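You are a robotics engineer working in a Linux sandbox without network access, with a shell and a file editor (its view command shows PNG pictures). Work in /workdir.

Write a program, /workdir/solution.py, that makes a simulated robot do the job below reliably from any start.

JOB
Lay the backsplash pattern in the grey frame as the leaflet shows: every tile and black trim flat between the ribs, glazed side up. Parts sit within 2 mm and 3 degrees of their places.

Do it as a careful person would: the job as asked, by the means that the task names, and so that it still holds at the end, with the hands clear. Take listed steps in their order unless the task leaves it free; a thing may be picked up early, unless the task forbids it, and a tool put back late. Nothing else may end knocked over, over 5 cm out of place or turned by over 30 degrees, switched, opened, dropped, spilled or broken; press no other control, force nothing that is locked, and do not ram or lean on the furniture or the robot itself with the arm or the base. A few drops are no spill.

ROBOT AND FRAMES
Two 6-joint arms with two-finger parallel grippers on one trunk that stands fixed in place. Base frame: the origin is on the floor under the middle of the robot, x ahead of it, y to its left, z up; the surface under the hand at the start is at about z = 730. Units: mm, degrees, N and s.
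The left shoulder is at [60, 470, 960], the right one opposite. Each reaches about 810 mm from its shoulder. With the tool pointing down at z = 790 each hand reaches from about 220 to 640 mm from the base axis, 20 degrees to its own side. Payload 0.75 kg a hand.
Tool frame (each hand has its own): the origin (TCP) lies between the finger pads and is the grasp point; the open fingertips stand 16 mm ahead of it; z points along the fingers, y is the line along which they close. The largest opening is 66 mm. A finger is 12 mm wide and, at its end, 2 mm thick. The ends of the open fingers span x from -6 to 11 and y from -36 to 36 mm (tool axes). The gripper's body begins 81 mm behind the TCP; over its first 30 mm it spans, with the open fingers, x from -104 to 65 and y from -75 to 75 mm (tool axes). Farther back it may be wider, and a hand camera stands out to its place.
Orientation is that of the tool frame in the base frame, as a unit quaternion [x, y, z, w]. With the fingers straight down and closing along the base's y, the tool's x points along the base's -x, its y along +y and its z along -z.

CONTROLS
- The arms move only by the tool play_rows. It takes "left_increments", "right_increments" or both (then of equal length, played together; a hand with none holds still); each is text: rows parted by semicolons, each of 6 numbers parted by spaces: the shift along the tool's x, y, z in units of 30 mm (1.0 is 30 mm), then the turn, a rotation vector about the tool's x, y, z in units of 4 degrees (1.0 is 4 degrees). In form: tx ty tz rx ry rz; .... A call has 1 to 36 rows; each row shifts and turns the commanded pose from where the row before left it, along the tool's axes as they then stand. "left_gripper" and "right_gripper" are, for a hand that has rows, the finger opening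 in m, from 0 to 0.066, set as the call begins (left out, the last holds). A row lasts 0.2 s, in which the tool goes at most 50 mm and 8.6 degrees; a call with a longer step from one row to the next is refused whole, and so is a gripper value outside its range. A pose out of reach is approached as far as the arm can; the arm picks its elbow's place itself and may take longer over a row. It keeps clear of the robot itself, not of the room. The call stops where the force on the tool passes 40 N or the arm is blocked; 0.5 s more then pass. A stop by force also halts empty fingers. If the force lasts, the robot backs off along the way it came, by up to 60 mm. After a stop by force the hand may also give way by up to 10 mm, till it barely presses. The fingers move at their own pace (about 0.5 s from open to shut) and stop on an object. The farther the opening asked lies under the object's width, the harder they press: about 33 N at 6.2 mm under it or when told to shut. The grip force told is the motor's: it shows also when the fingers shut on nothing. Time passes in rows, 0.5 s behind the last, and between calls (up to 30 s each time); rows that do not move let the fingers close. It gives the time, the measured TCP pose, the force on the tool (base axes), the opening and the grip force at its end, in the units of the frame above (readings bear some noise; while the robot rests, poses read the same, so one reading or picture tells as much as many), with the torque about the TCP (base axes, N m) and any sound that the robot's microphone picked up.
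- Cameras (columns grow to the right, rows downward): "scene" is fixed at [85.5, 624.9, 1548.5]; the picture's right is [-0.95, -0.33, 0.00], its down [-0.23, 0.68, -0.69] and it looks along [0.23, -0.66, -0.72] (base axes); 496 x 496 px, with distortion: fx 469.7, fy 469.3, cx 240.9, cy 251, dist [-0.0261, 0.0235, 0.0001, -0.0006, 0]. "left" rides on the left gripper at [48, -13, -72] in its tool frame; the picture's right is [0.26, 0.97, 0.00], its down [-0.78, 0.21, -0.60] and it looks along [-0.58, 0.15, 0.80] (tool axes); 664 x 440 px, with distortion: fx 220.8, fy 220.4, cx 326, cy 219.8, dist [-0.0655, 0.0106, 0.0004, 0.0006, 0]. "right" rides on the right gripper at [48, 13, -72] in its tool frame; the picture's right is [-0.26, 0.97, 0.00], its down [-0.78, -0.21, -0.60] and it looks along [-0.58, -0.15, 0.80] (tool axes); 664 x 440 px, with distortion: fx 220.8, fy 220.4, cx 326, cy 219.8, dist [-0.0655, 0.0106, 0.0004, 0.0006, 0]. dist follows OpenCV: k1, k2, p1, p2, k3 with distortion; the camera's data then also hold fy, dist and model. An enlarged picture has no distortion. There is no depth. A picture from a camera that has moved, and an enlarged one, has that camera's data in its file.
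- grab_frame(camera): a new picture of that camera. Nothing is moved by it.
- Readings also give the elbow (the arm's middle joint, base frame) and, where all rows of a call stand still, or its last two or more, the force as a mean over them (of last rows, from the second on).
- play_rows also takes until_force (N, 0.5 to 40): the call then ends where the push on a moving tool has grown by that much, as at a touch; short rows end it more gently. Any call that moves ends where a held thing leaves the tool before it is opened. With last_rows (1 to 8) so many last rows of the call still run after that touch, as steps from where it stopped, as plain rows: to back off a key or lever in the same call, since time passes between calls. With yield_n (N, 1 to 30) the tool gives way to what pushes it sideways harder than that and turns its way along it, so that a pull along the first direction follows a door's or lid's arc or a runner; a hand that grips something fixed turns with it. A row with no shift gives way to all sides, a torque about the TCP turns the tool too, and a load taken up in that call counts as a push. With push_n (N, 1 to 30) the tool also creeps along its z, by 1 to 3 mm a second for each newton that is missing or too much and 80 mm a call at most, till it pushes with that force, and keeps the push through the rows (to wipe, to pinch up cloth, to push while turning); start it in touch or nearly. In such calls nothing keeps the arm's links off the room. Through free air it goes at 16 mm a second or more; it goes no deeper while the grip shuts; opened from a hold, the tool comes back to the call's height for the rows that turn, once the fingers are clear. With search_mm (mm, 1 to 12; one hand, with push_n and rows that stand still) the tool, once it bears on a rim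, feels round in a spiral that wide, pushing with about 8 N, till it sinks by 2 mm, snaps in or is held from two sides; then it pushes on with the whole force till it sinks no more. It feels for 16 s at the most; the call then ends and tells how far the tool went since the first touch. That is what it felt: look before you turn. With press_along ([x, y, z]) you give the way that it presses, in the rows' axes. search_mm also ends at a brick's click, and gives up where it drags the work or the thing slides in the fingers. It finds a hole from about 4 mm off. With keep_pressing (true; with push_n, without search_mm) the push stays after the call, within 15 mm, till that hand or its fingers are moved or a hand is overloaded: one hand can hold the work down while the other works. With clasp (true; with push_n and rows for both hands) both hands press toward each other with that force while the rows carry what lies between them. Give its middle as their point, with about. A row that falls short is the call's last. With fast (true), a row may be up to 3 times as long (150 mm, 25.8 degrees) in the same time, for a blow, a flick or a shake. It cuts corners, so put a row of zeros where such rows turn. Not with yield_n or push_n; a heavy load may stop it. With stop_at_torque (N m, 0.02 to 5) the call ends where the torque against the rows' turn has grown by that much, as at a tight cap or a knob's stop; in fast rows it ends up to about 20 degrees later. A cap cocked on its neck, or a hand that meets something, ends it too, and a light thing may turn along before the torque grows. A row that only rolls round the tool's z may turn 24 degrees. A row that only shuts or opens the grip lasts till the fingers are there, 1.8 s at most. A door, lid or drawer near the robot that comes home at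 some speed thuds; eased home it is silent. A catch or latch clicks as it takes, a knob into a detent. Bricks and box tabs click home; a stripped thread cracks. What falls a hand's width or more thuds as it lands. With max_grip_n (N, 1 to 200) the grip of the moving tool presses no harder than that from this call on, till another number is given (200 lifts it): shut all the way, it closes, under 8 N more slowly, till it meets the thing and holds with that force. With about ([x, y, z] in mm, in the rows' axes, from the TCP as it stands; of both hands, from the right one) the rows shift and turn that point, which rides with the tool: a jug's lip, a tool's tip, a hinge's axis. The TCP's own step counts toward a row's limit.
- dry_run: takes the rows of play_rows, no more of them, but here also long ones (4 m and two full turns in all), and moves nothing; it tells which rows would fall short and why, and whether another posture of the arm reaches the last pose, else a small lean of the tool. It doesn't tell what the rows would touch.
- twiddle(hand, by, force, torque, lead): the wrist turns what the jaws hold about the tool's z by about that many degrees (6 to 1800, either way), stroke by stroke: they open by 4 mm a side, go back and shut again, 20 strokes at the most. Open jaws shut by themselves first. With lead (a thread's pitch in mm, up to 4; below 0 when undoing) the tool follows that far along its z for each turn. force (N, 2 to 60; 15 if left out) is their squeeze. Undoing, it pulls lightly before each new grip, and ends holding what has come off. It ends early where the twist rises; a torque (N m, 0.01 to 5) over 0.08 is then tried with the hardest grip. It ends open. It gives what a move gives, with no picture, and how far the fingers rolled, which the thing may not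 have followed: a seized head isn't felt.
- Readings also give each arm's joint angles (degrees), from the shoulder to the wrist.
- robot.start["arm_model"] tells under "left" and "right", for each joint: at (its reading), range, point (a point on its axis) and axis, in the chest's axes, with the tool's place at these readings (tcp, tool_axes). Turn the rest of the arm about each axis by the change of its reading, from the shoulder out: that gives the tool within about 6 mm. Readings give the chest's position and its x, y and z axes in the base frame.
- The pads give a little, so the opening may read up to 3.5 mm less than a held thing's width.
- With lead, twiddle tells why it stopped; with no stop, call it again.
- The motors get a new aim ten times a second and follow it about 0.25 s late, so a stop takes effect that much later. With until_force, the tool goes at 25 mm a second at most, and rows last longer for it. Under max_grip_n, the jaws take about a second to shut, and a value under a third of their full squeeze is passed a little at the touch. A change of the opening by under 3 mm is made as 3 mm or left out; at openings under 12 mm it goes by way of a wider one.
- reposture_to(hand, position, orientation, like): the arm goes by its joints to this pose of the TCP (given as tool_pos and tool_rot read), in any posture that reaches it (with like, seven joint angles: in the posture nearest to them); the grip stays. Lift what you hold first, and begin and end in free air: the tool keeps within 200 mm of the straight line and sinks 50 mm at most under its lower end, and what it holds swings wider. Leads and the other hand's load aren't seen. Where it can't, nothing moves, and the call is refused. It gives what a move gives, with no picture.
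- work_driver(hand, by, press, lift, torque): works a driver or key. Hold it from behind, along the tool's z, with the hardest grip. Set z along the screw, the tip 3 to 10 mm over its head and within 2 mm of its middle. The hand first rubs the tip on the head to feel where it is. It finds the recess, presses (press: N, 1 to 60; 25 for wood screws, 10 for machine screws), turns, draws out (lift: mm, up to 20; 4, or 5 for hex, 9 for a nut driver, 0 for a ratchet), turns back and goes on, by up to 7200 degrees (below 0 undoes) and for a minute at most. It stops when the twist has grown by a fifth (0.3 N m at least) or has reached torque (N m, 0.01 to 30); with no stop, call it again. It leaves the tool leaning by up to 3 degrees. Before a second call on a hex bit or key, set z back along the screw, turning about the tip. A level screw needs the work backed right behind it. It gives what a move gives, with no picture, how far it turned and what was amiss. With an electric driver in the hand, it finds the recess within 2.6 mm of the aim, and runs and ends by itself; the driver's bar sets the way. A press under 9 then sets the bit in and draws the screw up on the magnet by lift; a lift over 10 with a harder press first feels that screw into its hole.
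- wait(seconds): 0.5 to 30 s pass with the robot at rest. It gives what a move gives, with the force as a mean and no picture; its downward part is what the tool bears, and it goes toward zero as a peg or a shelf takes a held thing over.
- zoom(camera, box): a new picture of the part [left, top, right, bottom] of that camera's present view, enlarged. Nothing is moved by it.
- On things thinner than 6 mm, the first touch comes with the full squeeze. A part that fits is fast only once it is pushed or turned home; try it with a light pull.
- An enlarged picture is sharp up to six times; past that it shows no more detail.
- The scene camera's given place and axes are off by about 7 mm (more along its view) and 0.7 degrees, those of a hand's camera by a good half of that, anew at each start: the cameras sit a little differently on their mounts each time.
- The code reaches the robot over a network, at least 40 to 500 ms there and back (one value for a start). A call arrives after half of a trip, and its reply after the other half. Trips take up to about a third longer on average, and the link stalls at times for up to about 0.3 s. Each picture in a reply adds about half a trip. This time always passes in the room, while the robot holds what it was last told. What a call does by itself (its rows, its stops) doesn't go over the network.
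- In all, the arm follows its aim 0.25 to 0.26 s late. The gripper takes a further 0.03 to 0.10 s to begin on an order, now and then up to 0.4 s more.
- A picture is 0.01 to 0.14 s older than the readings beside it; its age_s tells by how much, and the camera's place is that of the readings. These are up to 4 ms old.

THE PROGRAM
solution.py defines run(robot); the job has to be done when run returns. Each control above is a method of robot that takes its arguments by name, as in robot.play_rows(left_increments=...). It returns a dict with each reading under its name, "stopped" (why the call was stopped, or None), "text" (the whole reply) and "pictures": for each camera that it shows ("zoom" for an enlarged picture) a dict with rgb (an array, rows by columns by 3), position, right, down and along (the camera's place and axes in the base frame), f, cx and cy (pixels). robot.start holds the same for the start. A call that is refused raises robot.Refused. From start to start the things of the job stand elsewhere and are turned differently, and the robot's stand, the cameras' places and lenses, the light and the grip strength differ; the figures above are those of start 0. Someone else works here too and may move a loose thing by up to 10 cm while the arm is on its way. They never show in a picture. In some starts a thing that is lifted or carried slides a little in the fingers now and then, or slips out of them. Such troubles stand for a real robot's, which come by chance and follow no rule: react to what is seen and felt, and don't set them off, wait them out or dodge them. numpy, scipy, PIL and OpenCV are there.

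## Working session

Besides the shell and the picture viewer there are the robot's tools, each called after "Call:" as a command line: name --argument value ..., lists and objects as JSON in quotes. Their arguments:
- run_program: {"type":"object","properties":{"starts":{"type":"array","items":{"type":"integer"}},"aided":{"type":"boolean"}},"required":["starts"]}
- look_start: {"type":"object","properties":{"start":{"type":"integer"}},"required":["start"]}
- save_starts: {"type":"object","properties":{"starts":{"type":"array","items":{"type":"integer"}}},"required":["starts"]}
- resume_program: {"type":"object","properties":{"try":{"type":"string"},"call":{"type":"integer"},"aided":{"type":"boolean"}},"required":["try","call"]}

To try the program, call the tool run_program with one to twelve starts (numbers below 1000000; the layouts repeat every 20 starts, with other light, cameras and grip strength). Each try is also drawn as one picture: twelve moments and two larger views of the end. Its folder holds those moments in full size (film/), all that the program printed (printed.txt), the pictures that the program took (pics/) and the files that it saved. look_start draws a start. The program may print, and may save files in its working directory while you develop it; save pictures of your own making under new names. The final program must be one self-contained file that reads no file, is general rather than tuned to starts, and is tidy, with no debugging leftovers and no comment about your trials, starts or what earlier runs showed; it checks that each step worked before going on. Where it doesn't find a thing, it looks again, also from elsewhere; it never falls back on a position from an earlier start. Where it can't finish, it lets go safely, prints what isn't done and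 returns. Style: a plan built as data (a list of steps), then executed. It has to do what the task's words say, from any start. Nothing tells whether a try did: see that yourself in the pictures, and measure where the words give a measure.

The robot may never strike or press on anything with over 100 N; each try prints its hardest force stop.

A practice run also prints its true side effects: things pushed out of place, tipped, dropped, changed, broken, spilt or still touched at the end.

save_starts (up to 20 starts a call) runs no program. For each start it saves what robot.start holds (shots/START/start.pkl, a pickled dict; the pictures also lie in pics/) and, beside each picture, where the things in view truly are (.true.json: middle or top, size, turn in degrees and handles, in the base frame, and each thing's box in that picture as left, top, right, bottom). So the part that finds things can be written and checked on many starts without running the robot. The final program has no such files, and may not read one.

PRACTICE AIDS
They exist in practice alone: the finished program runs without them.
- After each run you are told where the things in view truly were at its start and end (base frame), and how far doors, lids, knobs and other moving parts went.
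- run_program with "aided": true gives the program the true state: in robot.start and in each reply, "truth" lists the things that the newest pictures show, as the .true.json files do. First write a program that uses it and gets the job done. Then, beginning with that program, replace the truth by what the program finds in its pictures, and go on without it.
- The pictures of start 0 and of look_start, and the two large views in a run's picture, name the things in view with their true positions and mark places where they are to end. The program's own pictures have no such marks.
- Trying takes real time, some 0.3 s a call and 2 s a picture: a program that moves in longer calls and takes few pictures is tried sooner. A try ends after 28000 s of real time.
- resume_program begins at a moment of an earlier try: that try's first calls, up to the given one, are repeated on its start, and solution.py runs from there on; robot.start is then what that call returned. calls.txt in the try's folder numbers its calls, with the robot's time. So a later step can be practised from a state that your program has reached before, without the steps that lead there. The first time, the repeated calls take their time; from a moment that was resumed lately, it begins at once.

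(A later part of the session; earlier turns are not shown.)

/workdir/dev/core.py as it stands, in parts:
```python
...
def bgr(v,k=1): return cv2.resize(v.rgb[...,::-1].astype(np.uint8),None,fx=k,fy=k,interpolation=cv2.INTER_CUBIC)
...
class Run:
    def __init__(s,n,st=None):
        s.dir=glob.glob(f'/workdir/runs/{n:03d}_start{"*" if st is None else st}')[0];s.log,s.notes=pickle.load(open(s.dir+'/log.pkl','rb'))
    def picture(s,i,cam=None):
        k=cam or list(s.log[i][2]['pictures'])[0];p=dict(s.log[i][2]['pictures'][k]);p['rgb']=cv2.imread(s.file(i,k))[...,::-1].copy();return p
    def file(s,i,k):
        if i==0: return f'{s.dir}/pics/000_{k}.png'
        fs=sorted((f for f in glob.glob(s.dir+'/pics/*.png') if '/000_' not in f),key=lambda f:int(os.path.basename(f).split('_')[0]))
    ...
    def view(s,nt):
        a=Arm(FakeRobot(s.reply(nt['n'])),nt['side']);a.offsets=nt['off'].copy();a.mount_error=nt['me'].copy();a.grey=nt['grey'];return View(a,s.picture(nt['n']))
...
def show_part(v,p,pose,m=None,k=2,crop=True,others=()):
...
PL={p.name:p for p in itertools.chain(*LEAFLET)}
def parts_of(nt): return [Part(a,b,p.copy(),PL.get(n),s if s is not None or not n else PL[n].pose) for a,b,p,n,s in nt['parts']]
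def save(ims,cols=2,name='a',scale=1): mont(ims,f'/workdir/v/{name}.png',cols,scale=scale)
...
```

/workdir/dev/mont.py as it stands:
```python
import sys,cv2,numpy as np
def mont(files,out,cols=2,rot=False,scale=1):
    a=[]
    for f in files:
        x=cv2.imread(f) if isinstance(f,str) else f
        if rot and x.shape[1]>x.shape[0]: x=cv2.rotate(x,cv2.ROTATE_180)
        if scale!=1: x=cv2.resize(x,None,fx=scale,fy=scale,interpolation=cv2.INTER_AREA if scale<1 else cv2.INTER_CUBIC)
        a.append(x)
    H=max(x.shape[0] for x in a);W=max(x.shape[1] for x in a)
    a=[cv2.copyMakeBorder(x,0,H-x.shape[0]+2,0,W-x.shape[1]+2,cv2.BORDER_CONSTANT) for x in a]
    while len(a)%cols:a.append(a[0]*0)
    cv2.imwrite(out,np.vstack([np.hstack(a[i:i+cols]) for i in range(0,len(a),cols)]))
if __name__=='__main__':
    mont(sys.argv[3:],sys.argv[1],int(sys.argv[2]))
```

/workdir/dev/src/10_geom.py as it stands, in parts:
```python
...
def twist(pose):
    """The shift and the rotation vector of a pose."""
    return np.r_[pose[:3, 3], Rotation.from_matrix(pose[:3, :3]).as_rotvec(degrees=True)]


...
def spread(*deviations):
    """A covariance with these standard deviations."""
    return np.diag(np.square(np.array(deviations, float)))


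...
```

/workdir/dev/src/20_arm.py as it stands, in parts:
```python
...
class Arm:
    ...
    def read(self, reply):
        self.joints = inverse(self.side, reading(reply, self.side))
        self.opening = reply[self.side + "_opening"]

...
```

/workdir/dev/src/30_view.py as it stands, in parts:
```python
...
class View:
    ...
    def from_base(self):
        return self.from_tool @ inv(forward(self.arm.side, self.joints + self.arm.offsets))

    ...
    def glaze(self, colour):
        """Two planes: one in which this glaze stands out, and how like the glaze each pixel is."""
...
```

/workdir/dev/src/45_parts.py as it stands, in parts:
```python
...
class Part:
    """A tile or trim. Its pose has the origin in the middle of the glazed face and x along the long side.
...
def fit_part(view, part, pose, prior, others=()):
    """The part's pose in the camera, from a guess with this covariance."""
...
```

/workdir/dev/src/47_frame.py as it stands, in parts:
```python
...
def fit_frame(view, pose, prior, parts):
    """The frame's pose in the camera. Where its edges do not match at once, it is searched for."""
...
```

Call:
resume_program --try "015_start0" --call 536 --aided true

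```text
start 0: the program ran to its end; ended at 1085 s after 268 calls; force stops 0; side effects: none; picture: runs/016_start0/film.png
truly, at the start (base frame, mm): setting frame middle [405.0, -60.0, 750.0], turned -90.0 degrees; long tile middle [355.0, 179.0, 748.0], turned 3.0 degrees; long tile middle [355.0, 345.0, 748.0], turned -2.0 degrees; long tile middle [473.0, 262.0, 748.0], turned 0.0 degrees; long tile middle [237.0, 179.0, 748.0], turned 2.0 degrees; square tile middle [396.0, -371.0, 748.0], turned -119.0 degrees; long tile middle [355.0, 262.0, 748.0], turned 3.0 degrees; long tile middle [473.0, 179.0, 748.0], turned -2.0 degrees; long tile middle [237.0, 262.0, 748.0], turned 0.0 degrees; long tile middle [473.0, 345.0, 748.0], turned 2.0 degrees; square tile middle [315.0, -465.0, 748.0], turned -93.0 degrees; square tile middle [235.0, -385.0, 748.0], turned -87.0 degrees; square tile middle [395.0, -465.0, 748.0], turned -92.0 degrees; square tile middle [485.0, -373.0, 748.0], turned 118.0 degrees; square tile middle [235.0, -465.0, 748.0], turned -88.0 degrees; square tile middle [475.0, -465.0, 748.0], turned -93.0 degrees
truly, at the end (base frame, mm): setting frame middle [405.0, -60.0, 750.0], turned -90.0 degrees; long tile middle [429.0, 35.0, 760.0], turned -90.0 degrees; long tile middle [405.0, -180.0, 760.0], turned 180.0 degrees; long tile middle [358.0, 60.0, 760.0], turned 0.0 degrees; long tile middle [333.0, -13.0, 760.0], turned -90.0 degrees; square tile middle [382.0, 11.0, 760.0], turned 0.0 degrees; long tile middle [429.0, -108.0, 760.0], turned -90.0 degrees; long tile middle [405.0, -36.0, 760.0], turned 0.0 degrees; long tile middle [357.0, -84.0, 760.0], turned 180.0 degrees; long tile middle [333.0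, -156.0, 760.0], turned -90.0 degrees; square tile middle [381.0, -132.0, 760.0], turned 0.0 degrees; square tile middle [477.0, -84.0, 760.0], turned 0.0 degrees; square tile middle [477.0, 12.0, 760.0], turned -90.0 degrees; square tile middle [477.0, 59.0, 760.0], turned 180.0 degrees; square tile middle [477.0, -180.0, 760.0], turned 0.0 degrees; square tile middle [477.0, -132.0, 760.0], turned 0.0 degrees
4.0 [ 0.36 -0.17 -0.64  0.25 -0.28  0.26]
   gap along [ 2.8   0.89 -1.57] 4.0 [ 0.41 -0.07 -0.85  0.26 -0.18  0.32]
   gap along [ 2.49  0.68 -1.57] 5.5 [ 0.52  0.12 -1.23  0.28  0.15  0.44]
   gap across [-0.4  -0.39  0.69] [ 0.31 -1.71  1.27  2.46 -0.17  0.23] [ 0.02 -2.1   0.25 -0.51 -0.72  0.53]
   frame left 1163 1168 moved [-0.06 -0.11  0.19 -0.02 -0.13 -0.02]
   part 133 152 moved [-4.36 -0.44  4.17 -0.55  2.59  0.28] 96.0
   SEAT left trim [4.37 0.91 8.65] [-4.23 -0.46  4.14 -0.54  2.7   0.28] 
   NOT SEATED
   STEP left trim left Grip(lean=0, offset=0, roll=0.0, room=14.0) call 732 (array([1, 1]), 12, np.float64(180.0))
   part 95 131 moved [ 5.07 -0.52 -0.46 -0.   -0.11  0.37] 14.0
   part 105 123 moved [-0.68 -0.07 -1.24  0.02  0.01 -0.02] 15.0
   grasp miss [ 0.66  0.48 -0.1  -0.08  0.14  0.05]
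   held 46 53 moved [ 0.13 -1.   -1.61 -0.09 -1.95 -0.43] 13.9
   [stopped] stopped in row 1 (left hand): the held thing left the tool; the commanded pose is now the measured one
left trim: the left arm stopped on its way: stopped in row 1 (left hand): the held thing left the tool; the commanded pose is now the measured one
   frame right 1528 1610 moved [-0.66 -0.5  -0.04 -0.01  0.1   0.08]
      found white square [677.61  79.7  754.04   0.01   0.03 171.83]
      found white square [671.57  12.63 754.04   0.01   0.03 168.79]
      found black short trim [406.31  90.42 784.08   8.41   1.95 178.97]
   survey missing {} 20
   STEP left trim left Grip(lean=0, offset=0, roll=0.0, room=14.0) call 759 (array([1, 1]), 12, np.float64(180.0))
   part 91 152 moved [-0.01 -2.13  2.15  0.01  0.01  1.86] 82.0
   part 96 128 moved [ 0.14  1.8  -2.96  0.   -0.   -0.8 ] 16.0
   part 93 124 moved [ 0.36  0.   -0.18 -0.01 -0.05  0.03] 14.0
   grasp miss [-0.54 -0.47 -1.16  0.26 -0.4   0.07]
left trim: the fingers did not get hold of the part
   frame right 1552 1638 moved [ 0.12 -0.36  0.19  0.    0.06  0.04]
      found white long [ 772.64 -150.68  753.78   -0.02   -0.03   95.6 ]
      found white long [764.13 -64.8  753.8   -0.05  -0.    95.56]
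      found black short trim [ 403.65 -314.41  764.01   -0.07   -0.24 -179.98]
      found black long trim [253.95 -61.8  763.77   0.21  -0.26  90.15]
      found black short trim [ 400.87   89.68  784.14    2.84   -0.89 -179.84]
      found black long trim [254.1  -62.45 763.72   0.52  -0.57  90.24]
   survey missing {} 20
Could not lay the left trim the fingers did not get hold of the part
calls 804 real s 607 robot s 1084.5
```

```bash
cd /workdir; cut -c1-150 runs/016_start0/printed.txt | head -150
```

```text
   STEP left trim left Grip(lean=0, offset=0, roll=0.0, room=14.0) call 536 (array([ 1, -1]), 12, np.float64(0.0))
   part 62 152 moved [-0.    8.71  0.07  0.   -0.    0.16] 0.0
left trim: the part is no longer where it was seen
   frame right 1695 1710 moved [ 1.25 -0.29  0.98  0.08  0.05 -0.06]
   survey missing {} 20
   STEP left trim right Grip(lean=8, offset=-45, roll=0.0, room=14.0) call 543 (array([ 1, -1]), 15, np.float64(0.0))
   part 152 152 moved [ 1.85  1.4  -3.93  0.    0.    0.22] 141.0
   part 152 152 moved [-0.03  0.26  0.05 -0.    0.08 -0.03] 294.0
   part 152 152 moved [-0.03  0.17  0.52 -0.01  0.1  -0.04] 462.0
   grasp miss [ 0.89  0.68 -0.68  0.1   0.28  0.22]
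   held 53 53 moved [-0.1   0.32  0.03 -0.02  0.35  0.08] 13.3
   held 54 54 moved [ 0.06 -0.03 -0.1  -0.01 -0.3   0.02] 13.3
   frame right 389 652 moved [ 0.5   0.52 -0.   -0.14 -0.18 -0.05]
   gap above [5.65 2.75 7.02]
   frame right 206 301 moved [ 0.8   0.47 -0.18 -0.15 -0.26 -0.03]
   gap landed [ 7.63  2.2  -0.26] [-0.06  0.32 -0.24] [-0.08  0.16 -1.19 -0.45 -0.06  0.12]
   gap along [5.27 3.36 0.96] 4.0 [-0.47  0.1  -1.31 -0.43  0.06 -0.15]
   gap along [ 4.76  4.09 -0.07] 4.0 [-0.62 -0.16 -0.86 -0.23 -0.16 -0.42]
   gap along [ 4.08  4.5  -0.42] 5.5 [-0.76 -0.33 -0.47 -0.14 -0.81 -0.74]
   gap along [ 0.76  2.54 -0.31] 5.5 [-0.4  -1.74 -0.78 -0.37 -0.26 -0.27]
   gap along [-0.2   2.92 -2.8 ] 5.5 [-0.68 -0.03 -1.64 -0.21  0.38 -0.52]
   gap along [-0.2   2.92 -2.8 ] 5.5 [-0.77  0.13 -1.96 -0.1   0.55 -0.61]
   gap across [11.51 -2.71  4.04] [-11.84  -4.85   5.85   4.38  -0.81   0.29] [ -0.98   4.97 -10.38  -0.69   6.65  -0.85]
   gap across [ 1.51 -3.33  3.39] [-1.92 -6.4   6.    5.34 -1.27 -0.55] [ -0.19   4.83 -10.24  -0.71   7.71  -1.02]
   held 46 52 moved [-0.47 -0.49  1.86 -0.14  2.49 -1.  ] 13.3
   frame right 355 645 moved [ 0.08 -0.27 -0.22 -0.03 -0.09  0.08]
   gap above [ 6.45  4.16 12.47]
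   frame right 194 295 moved [ 0.51 -0.06 -0.06  0.03 -0.06  0.03]
   gap landed [5.16 4.97 7.4 ] [ 0.69 -0.38 -0.15] [-0.15  0.49 -1.75 -0.53  0.28 -0.12]
   gap along [1.73 3.83 4.71] 4.0 [-0.36  0.5  -2.14 -0.11  0.81 -0.34]
   gap along [0.44 5.04 4.75] 4.0 [-0.58  0.22 -1.39 -0.14  0.04 -0.45]
   gap along [0.45 5.58 4.27] 4.0 [-0.6   0.38 -1.72 -0.48  0.12 -0.45]
   gap across [ 1.6  -0.51  6.39] [-1.85 -3.46  8.25  4.68 -0.85 -0.65] [-0.18  4.61 -9.84 -0.7   6.26 -1.55]
   gap across [ 2.03 -0.8   6.79] [-2.29 -3.56  8.66  4.78 -0.85 -0.51] [ -0.25   5.26 -11.08  -0.73   6.95  -1.57]
   held 55 55 moved [ 0.81  1.04 -2.13  0.16 -2.24  1.08] 13.3
   frame right 351 643 moved [-0.02  0.04 -0.13  0.06 -0.08  0.07]
left trim: the frame is no longer where it was seen
   frame right 1705 1721 moved [-0.58 -0.2  -0.17 -0.08  0.06  0.05]
      found black short trim [ 402.43 -318.54  763.75    0.01    0.05   -0.  ]
      found black short trim [ 407.95 -268.73  763.91   -0.      0.08    0.06]
   survey missing {} 20
   STEP left trim right Grip(lean=8, offset=-45, roll=0.0, room=14.0) call 594 (array([ 1, -1]), 15, np.float64(0.0))
   part 152 152 moved [-0.63  0.71 -3.97 -0.    0.01  0.14] 168.0
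   part 152 152 moved [ 0.16 -0.02  0.06  0.    0.02 -0.08] 343.0
   part 152 152 moved [-0.22  0.64  0.22 -0.01  0.13 -0.  ] 491.0
   grasp miss [-1.89  0.38 -0.39  0.    0.03 -0.04]
   held 55 55 moved [ 0.19  0.15  0.32 -0.03  0.41 -0.06] 13.3
   held 47 55 moved [-0.43 -0.78  2.17 -0.17  2.63 -0.9 ] 13.3
   frame right 364 641 moved [ 0.29  0.19  0.19  0.1  -0.24  0.06]
   gap above [5.68 2.43 9.22]
   frame right 186 286 moved [ 0.29 -0.09 -0.39  0.04  0.   -0.01]
   gap landed [4.57 6.1  7.23] [ 0.66 -0.66  0.11] [-0.12 -0.26 -0.18 -0.03 -0.27 -0.07]
   gap along [3.15 5.9  5.03] 4.0 [-0.44 -0.12 -0.75 -0.3   0.06 -0.2 ]
   gap along [1.06 4.78 2.06] 4.0 [-0.27 -0.45 -0.48 -0.46 -0.4   0.46]
   gap along [0.32 2.76 0.17] 4.0 [-0.38 -0.45 -0.71 -0.62 -0.89  0.17]
   gap along [0.31 2.99 0.11] 4.0 [-0.45 -0.38 -0.88 -0.64 -0.8  -0.26]
   gap across [0.15 0.89 3.4 ] [-0.15 -2.23  4.2   5.64 -0.16 -0.55] [  0.21   4.63 -10.58  -1.83   7.76  -1.17]
   gap across [0.54 0.95 3.49] [-0.51 -2.01  4.13  5.97 -0.04 -0.38] [  0.21   5.42 -12.19  -2.08   8.84  -1.12]
   held 55 55 moved [ 0.41  0.84 -1.46  0.09 -1.2   0.59] 13.3
   frame right 367 624 moved [ 0.24  0.2   0.13  0.08 -0.03  0.04]
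   gap above [3.25 3.34 4.64]
   frame right 184 269 moved [ 0.37 -0.07 -0.06 -0.15 -0.19 -0.06]
   gap landed [3.02 5.04 1.53] [ 1.76 -0.11 -0.4 ] [ 0.47  0.96 -3.17 -2.09  3.75  1.1 ]
   gap along [-0.03  3.8  -2.39] 4.0 [ 0.25  0.86 -3.28 -2.14  3.46  0.8 ]
   gap along [-0.09  4.14 -2.98] 4.0 [-0.03  0.73 -2.91 -2.02  2.72  0.56]
   gap across [ 1.33 -0.65  4.25] [-1.76 -4.21  7.06  5.66 -1.39 -0.75] [ -0.05   6.1  -12.33  -1.47  10.02  -1.08]
   gap across [ 1.59 -0.86  4.41] [-1.98 -3.86  6.88  5.73 -1.17 -0.41] [ -0.04   6.15 -12.45  -1.75  10.1   -1.17]
   held 55 55 moved [ 0.01  0.27 -0.67  0.06  0.29  0.42] 13.3
   frame right 348 618 moved [-0.18  0.22 -0.45  0.09 -0.08  0.09]
   gap above [5.01 0.24 2.73]
   frame right 190 273 moved [ 0.72 -0.83  0.03 -0.41 -0.35 -0.4 ]
   gap landed [2.23 7.78 0.54] [ 2.16 -0.19 -1.09] [ 0.64  0.71 -2.98 -1.58  3.25 -0.03]
   gap along [ 1.16  4.53 -1.89] 4.0 [ 0.16  1.09 -3.58 -2.1   3.96  0.88]
   gap along [ 1.14  4.8  -1.86] 4.0 [ 0.04  1.13 -3.63 -2.01  3.87  0.84]
   gap along [ 1.02  4.81 -1.88] 5.5 [-0.1   1.22 -3.8  -1.89  3.84  0.64]
   gap across [ 8.34 -0.77  7.43] [-8.88 -3.53 10.08  4.8  -1.28  0.6 ] [ -0.46   5.93 -11.39  -1.62   9.52   0.07]
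   gap across [ 7.96 -0.7   7.81] [-8.46 -3.44 10.28  4.79 -1.17  0.58] [ -0.46   5.62 -10.72  -1.74   9.11  -0.19]
   frame right 252 261 moved [-0.79  0.78  0.06  0.04 -0.04  0.36]
   part 152 152 moved [-5.64  0.88  1.32  4.95  3.26  0.96] 60.0
   SEAT left trim [4.54 1.7  7.37] [-4.31  0.39  1.33  4.94  3.33  0.64] 
   NOT SEATED
   STEP left trim left Grip(lean=0, offset=0, roll=0.0, room=14.0) call 653 (array([ 1, -1]), 12, np.float64(0.0))
   part 123 125 moved [-1.55  0.97  2.42  0.01  0.01 -1.1 ] 11.0
   part 122 123 moved [ 0.06 -0.18 -0.29 -0.01 -0.07  0.  ] 13.0
   grasp miss [-0.97  0.34  0.36  0.02  0.37 -0.24]
   held 51 51 moved [ 0.01 -0.17 -1.29 -0.06 -1.46 -0.24] 13.3
   held 50 51 moved [-0.    0.04 -0.21 -0.01 -0.09 -0.01] 13.3
   frame left 466 695 moved [-1.08  1.57 -1.33  0.23  0.27  0.2 ]
   gap above [5.36 3.34 8.97]
   frame left 154 356 moved [-1.47  0.26  2.79 -0.23  0.38 -0.82]
   gap landed [5.01 2.74 1.97] [-0.33 -0.11 -0.07] [-0.12 -0.52 -0.56  0.05 -0.28 -0.37]
   gap along [0.68 0.47 0.99] 4.0 [ 0.18 -0.36 -0.89  0.14  0.34  0.09]
   gap along [-1.79  0.31  0.82] 4.0 [ 0.3  -0.15 -1.32  0.24  0.47  0.2 ]
   gap along [-2.08  0.03  0.03] 4.0 [ 0.57 -0.39 -1.03  0.12 -0.05  0.55]
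   gap across [-2.14 -0.62  0.  ] [ 2.21 -1.92  0.49  2.55  0.11 -0.2 ] [ 0.25 -2.19  0.23 -0.36 -1.14  0.24]
   frame left 1206 1213 moved [ 0.25 -1.01  1.38 -0.21 -0.27 -0.03]
   part 99 152 moved [ 2.32 -0.33 -0.65 -1.09  2.13 -0.29] 91.0
   SEAT left trim [2.77 0.86 4.9 ] [ 2.66 -0.34 -0.95 -1.04  2.32 -0.29] 
   NOT SEATED
   STEP left trim left Grip(lean=0, offset=0, roll=0.0, room=14.0) call 678 (array([1, 1]), 12, np.float64(180.0))
   part 86 127 moved [ 1.13  0.06  1.44  0.   -0.02  0.61] 9.0
   part 104 123 moved [-0.33 -0.01 -0.18  0.01 -0.04  0.06] 18.0
   grasp miss [-0.62 -0.19 -1.01  0.24 -0.19 -0.1 ]
   held 50 50 moved [ 0.01  0.08 -1.14 -0.05 -1.31 -0.34] 13.3
   held 50 51 moved [-0.   -0.06 -0.74 -0.04 -0.36 -0.19] 13.3
   frame left 647 862 moved [-0.05 -0.46  0.29  0.21 -0.18  0.11]
   gap above [6.95 4.04 9.13]
   frame left 318 691 moved [-0.32 -0.11 -0.29  0.33 -0.42  0.14]
   gap landed [5.46 4.39 0.  ] [-0.2   0.06  0.4 ] [-0.14 -0.36 -0.34  0.01 -0.03  0.2 ]
   gap along [ 3.95  3.76 -0.96] 4.0 [-0.4  -2.15 -0.06 -0.11 -0.06  0.25]
   gap along [ 2.42  2.96 -0.94] 4.0 [-0.36 -2.22  0.13 -0.1  -0.15 -0.17]
   gap along [ 0.7   2.36 -1.74] 4.0 [-0.3  -2.45  0.36 -0.07 -0.21  0.  ]
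   gap along [-2.33  2.6  -2.72] 4.0 [-0.23 -2.45  0.1  -0.05 -0.11 -0.12]
   gap along [-2.7   4.14 -2.72] 4.0 [-0.42 -2.4   0.13 -0.24  0.06  0.35]
   gap across [-2.09  0.93 -2.27] [ 2.05  0.44 -1.87 -2.76 -0.05 -0.19] [-0.05 -2.52  0.36 -0.51 -0.82  0.06]
   frame left 1168 1181 moved [-0.3  -0.4   0.38 -0.04 -0.16 -0.02]
   part 100 152 moved [-2.39  0.41 -0.73  1.1  -2.76 -0.36] 95.0
   SEAT left trim [2.85 0.95 5.74] [-2.68  0.29 -0.85  1.09 -2.89 -0.37] 
   NOT SEATED
   STEP left trim left Grip(lean=0, offset=0, roll=0.0, room=14.0) call 702 (array([ 1, -1]), 12, np.float64(0.0))
   part 85 127 moved [ 2.36  0.37  2.13 -0.01 -0.04  0.72] 13.0
   part 94 125 moved [-0.21  0.11 -0.9   0.   -0.02  0.06] 18.0
   grasp miss [-0.01  0.74 -0.29 -0.29  0.3   0.03]
   held 50 50 moved [ 0.01 -0.03 -1.11 -0.05 -1.79 -0.01] 13.3
   held 50 50 moved [-0.    0.07 -0.23 -0.01 -0.36 -0.04] 13.3
   frame left 447 618 moved [ 0.62  0.28 -0.15  0.07 -0.1   0.13]
   gap above [6.74 6.37 6.78]
   frame left 199 388 moved [-0.21  0.53  1.01 -0.06  0.28 -0.09]
   gap landed [6.01 5.9  0.52] [0.24 0.11 0.25] [-0.2  -0.07 -0.71 -0.03 -0.26 -0.06]
   gap along [ 4.47  2.62 -1.51] 4.0 [ 0.23  0.08 -1.16  0.04  0.24  0.09]
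   gap along [ 3.61  1.49 -1.47] 4.0 [ 0.31 -0.07 -0.82  0.21 -0.02  0.21]
   gap along [ 2.9   0.89 -1.57] 4.0 [ 0.36 -0.17 -0.64  0.25 -0.28  0.26]
   gap along [ 2.8   0.89 -1.57] 4.0 [ 0.41 -0.07 -0.85  0.26 -0.18  0.32]
   gap along [ 2.49  0.68 -1.57] 5.5 [ 0.52  0.12 -1.23  0.28  0.15  0.44]
   gap across [-0.4  -0.39  0.69] [ 0.31 -1.71  1.27  2.46 -0.17  0.23] [ 0.02 -2.1   0.25 -0.51 -0.72  0.53]
   frame left 1163 1168 moved [-0.06 -0.11  0.19 -0.02 -0.13 -0.02]
   part 133 152 moved [-4.36 -0.44  4.17 -0.55  2.59  0.28] 96.0
   SEAT left trim [4.37 0.91 8.65] [-4.23 -0.46  4.14 -0.54  2.7   0.28] 
   NOT SEATED
   STEP left trim left Grip(lean=0, offset=0, roll=0.0, room=14.0) call 732 (array([1, 1]), 12, np.float64(180.0))
   part 95 131 moved [ 5.07 -0.52 -0.46 -0.   -0.11  0.37] 14.0
   part 105 123 moved [-0.68 -0.07 -1.24  0.02  0.01 -0.02] 15.0
   grasp miss [ 0.66  0.48 -0.1  -0.08  0.14  0.05]
   held 46 53 moved [ 0.13 -1.   -1.61 -0.09 -1.95 -0.43] 13.9
   [stopped] stopped in row 1 (left hand): the held thing left the tool; the commanded pose is now the measured one
left trim: the left arm stopped on its way: stopped in row 1 (left hand): the held thing left the tool; the commanded pose is now the measured one
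   frame right 1528 1610 moved [-0.66 -0.5  -0.04 -0.01  0.1   0.08]
      found white square [677.61  79.7  754.04   0.01   0.03 171.83]
      found white square [671.57  12.63 754.04   0.01   0.03 168.79]
      found black short trim [406.31  90.42 784.08   8.41   1.95 178.97]
```

```bash
cd /workdir/dev; cat > q21.py <<'E'
from core import *
r=Run(16,0);ims=[]
print([(n['n'],n['tag']) for n in r.notes if n['tag']=='at'])
for nt in r.notes:
    if nt['n'] in (653,678,702,732):
        v=r.view(nt);im=bgr(v,2);ims.append(im[60:560,100:1400])
save(ims,1)
E
python3 q21.py
```

```text
[(543, 'at'), (592, 'at'), (594, 'at'), (653, 'at'), (678, 'at'), (702, 'at'), (732, 'at'), (750, 'at'), (753, 'at'), (755, 'at'), (757, 'at'), (759, 'at'), (774, 'at'), (777, 'at'), (779, 'at'), (781, 'at'), (783, 'at'), (785, 'at'), (787, 'at'), (790, 'at'), (792, 'at'), (795, 'at'), (797, 'at'), (799, 'at'), (801, 'at'), (803, 'at')]Traceback (most recent call last):
  File "/workdir/dev/q21.py", line 6, in <module>
    v=r.view(nt);im=bgr(v,2);ims.append(im[60:560,100:1400])
  File "/workdir/dev/core.py", line 29, in view
    a=Arm(FakeRobot(s.reply(nt['n'])),nt['side']);a.offsets=nt['off'].copy();a.mount_error=nt['me'].copy();a.grey=nt['grey'];return View(a,s.picture(nt['n']))
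                    ~~~~~~~^^^^^^^^^
  File "/workdir/dev/core.py", line 26, in reply
    while i and 'left_tool_pos' not in s.log[i][2]: i-=1
                                       ~~~~~^^^
IndexError: list index out of range
```

View /workdir/v/a.png

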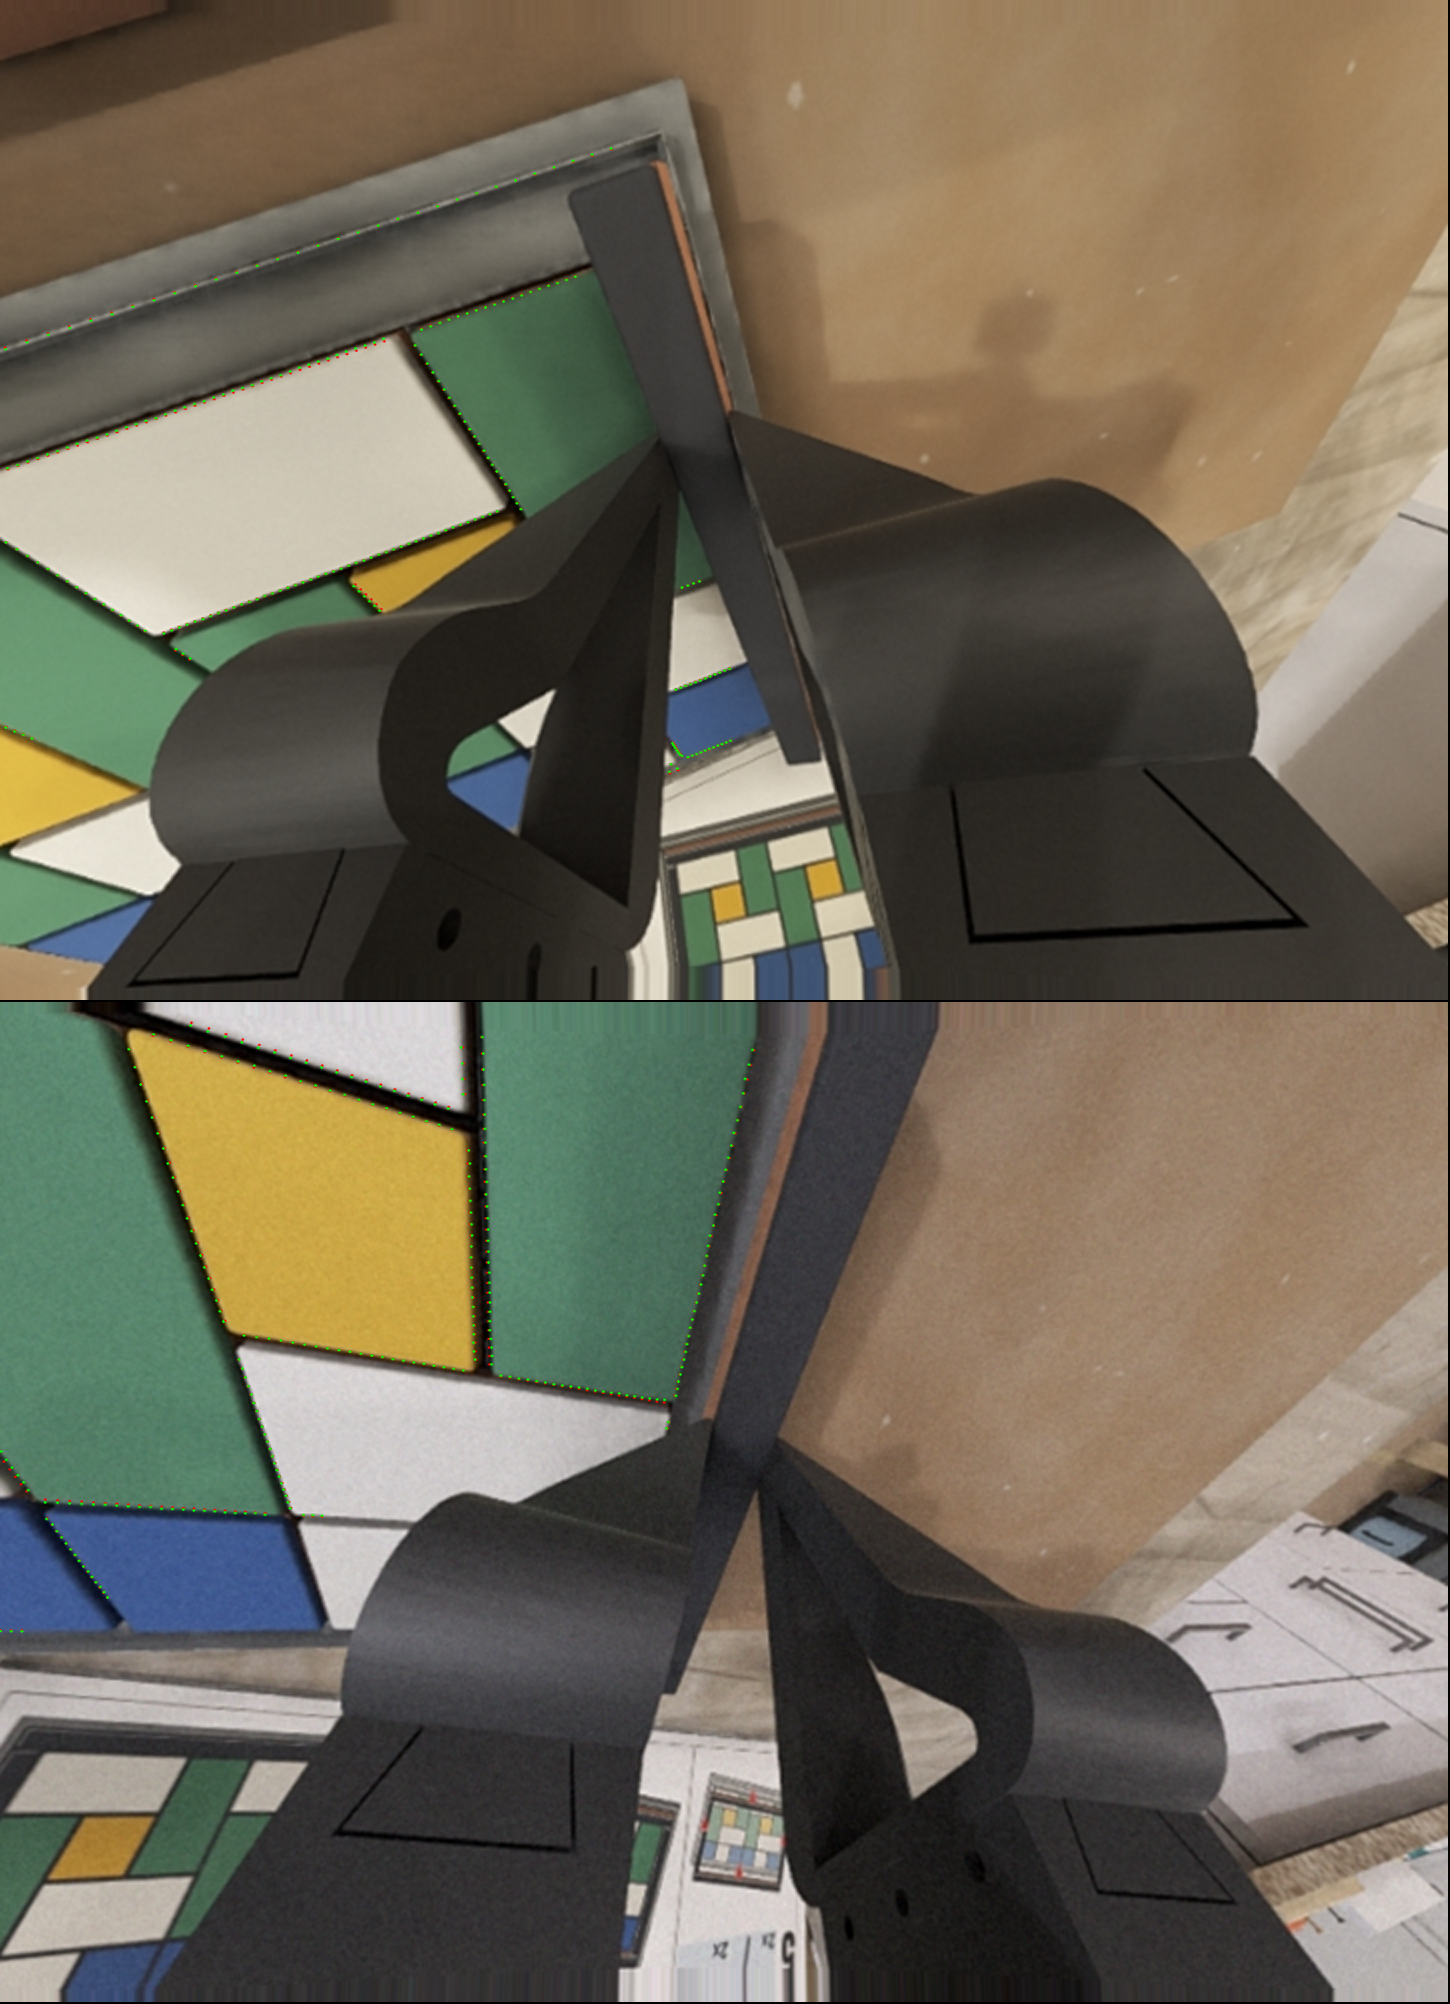

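```bash
cd /workdir/dev; python3 - <<'E'
s=open('core.py').read()
s=s.replace("s.log,s.notes=pickle.load(open(s.dir+'/log.pkl','rb'))\n","""s.log,s.notes=pickle.load(open(s.dir+'/log.pkl','rb'))
        import re;m=re.findall(r'^calls (\\d+)',open(s.dir+'/printed.txt').read(),re.M);k=int(m[-1])+1-len(s.log) if m else 0
        s.log=s.log[:1]+[('x',{},{},0)]*k+s.log[1:]
    def note(s,n): return [x for x in s.notes if x['n']==n][0]
""")
open('core.py','w').write(s)
E
python3 q21.py >/dev/null
```

```text
(no output)
```

View /workdir/v/a.png

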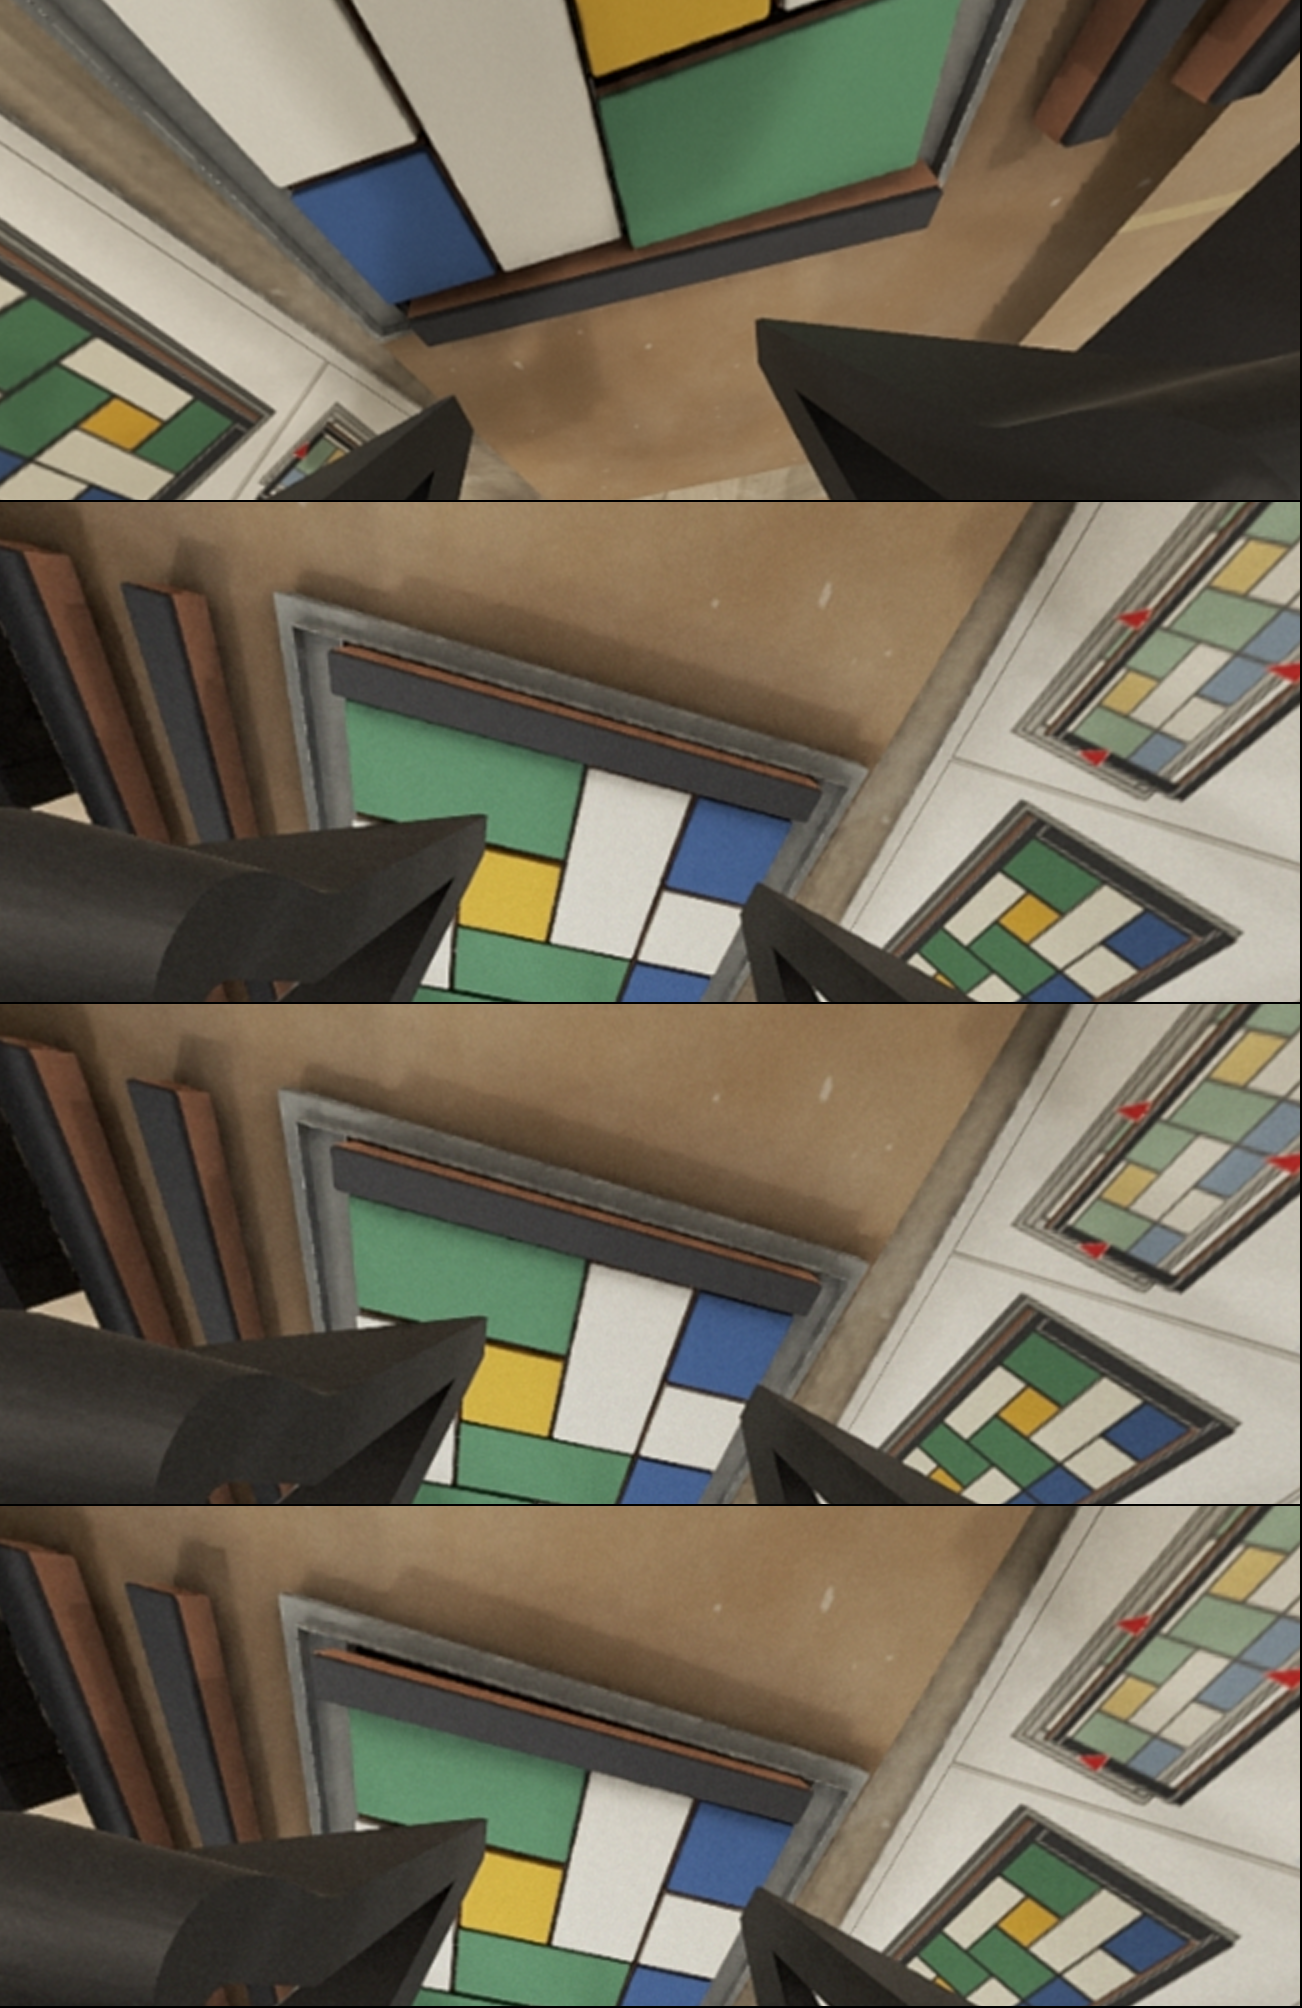

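```bash
cd /workdir/dev; cat > q22.py <<'E'
from core import *
r=Run(16,0);ims=[]
nt=r.note(678);v=r.view(nt);parts=parts_of(nt);pose=v.from_base@nt['frame']
F=fit_frame(v,pose,spread(1,1,1,.2,.2,.2),parts).pose
p=Part('black','short trim',inv(v.from_base)@F@PL['left trim'].pose)
home=v.from_base@p.pose
f=fit_part(v,p,home,spread(2,2,2,3,3,2));print(twist(inv(home)@f.pose),f.agreeing,f.visible)
g=fit_part(v,p,home,spread(1,1,.05,.05,.05,.3));print(twist(inv(home)@g.pose),g.agreeing,g.visible)
k=5;box=(slice(85*k,200*k),slice(195*k,480*k))
for x in(f,g): ims.append(show_part(v,p,x.pose,k=k,crop=False)[box])
gl=v.glaze('black')
for a in ((gl[...,0]+100)*2.5,gl[...,1]*255): ims.append(cv2.cvtColor(cv2.resize(a.clip(0,255).astype(np.uint8),None,fx=k,fy=k,interpolation=cv2.INTER_CUBIC),cv2.COLOR_GRAY2BGR)[box])
save(ims[:1]+ims[2:],1)
E
python3 q22.py
```

```text
[ 1.98 -0.36 -1.1  -1.02  1.54 -0.16] 94 152
[ 1.2  -0.18 -0.01 -0.   -0.    0.1 ] 79 152
```

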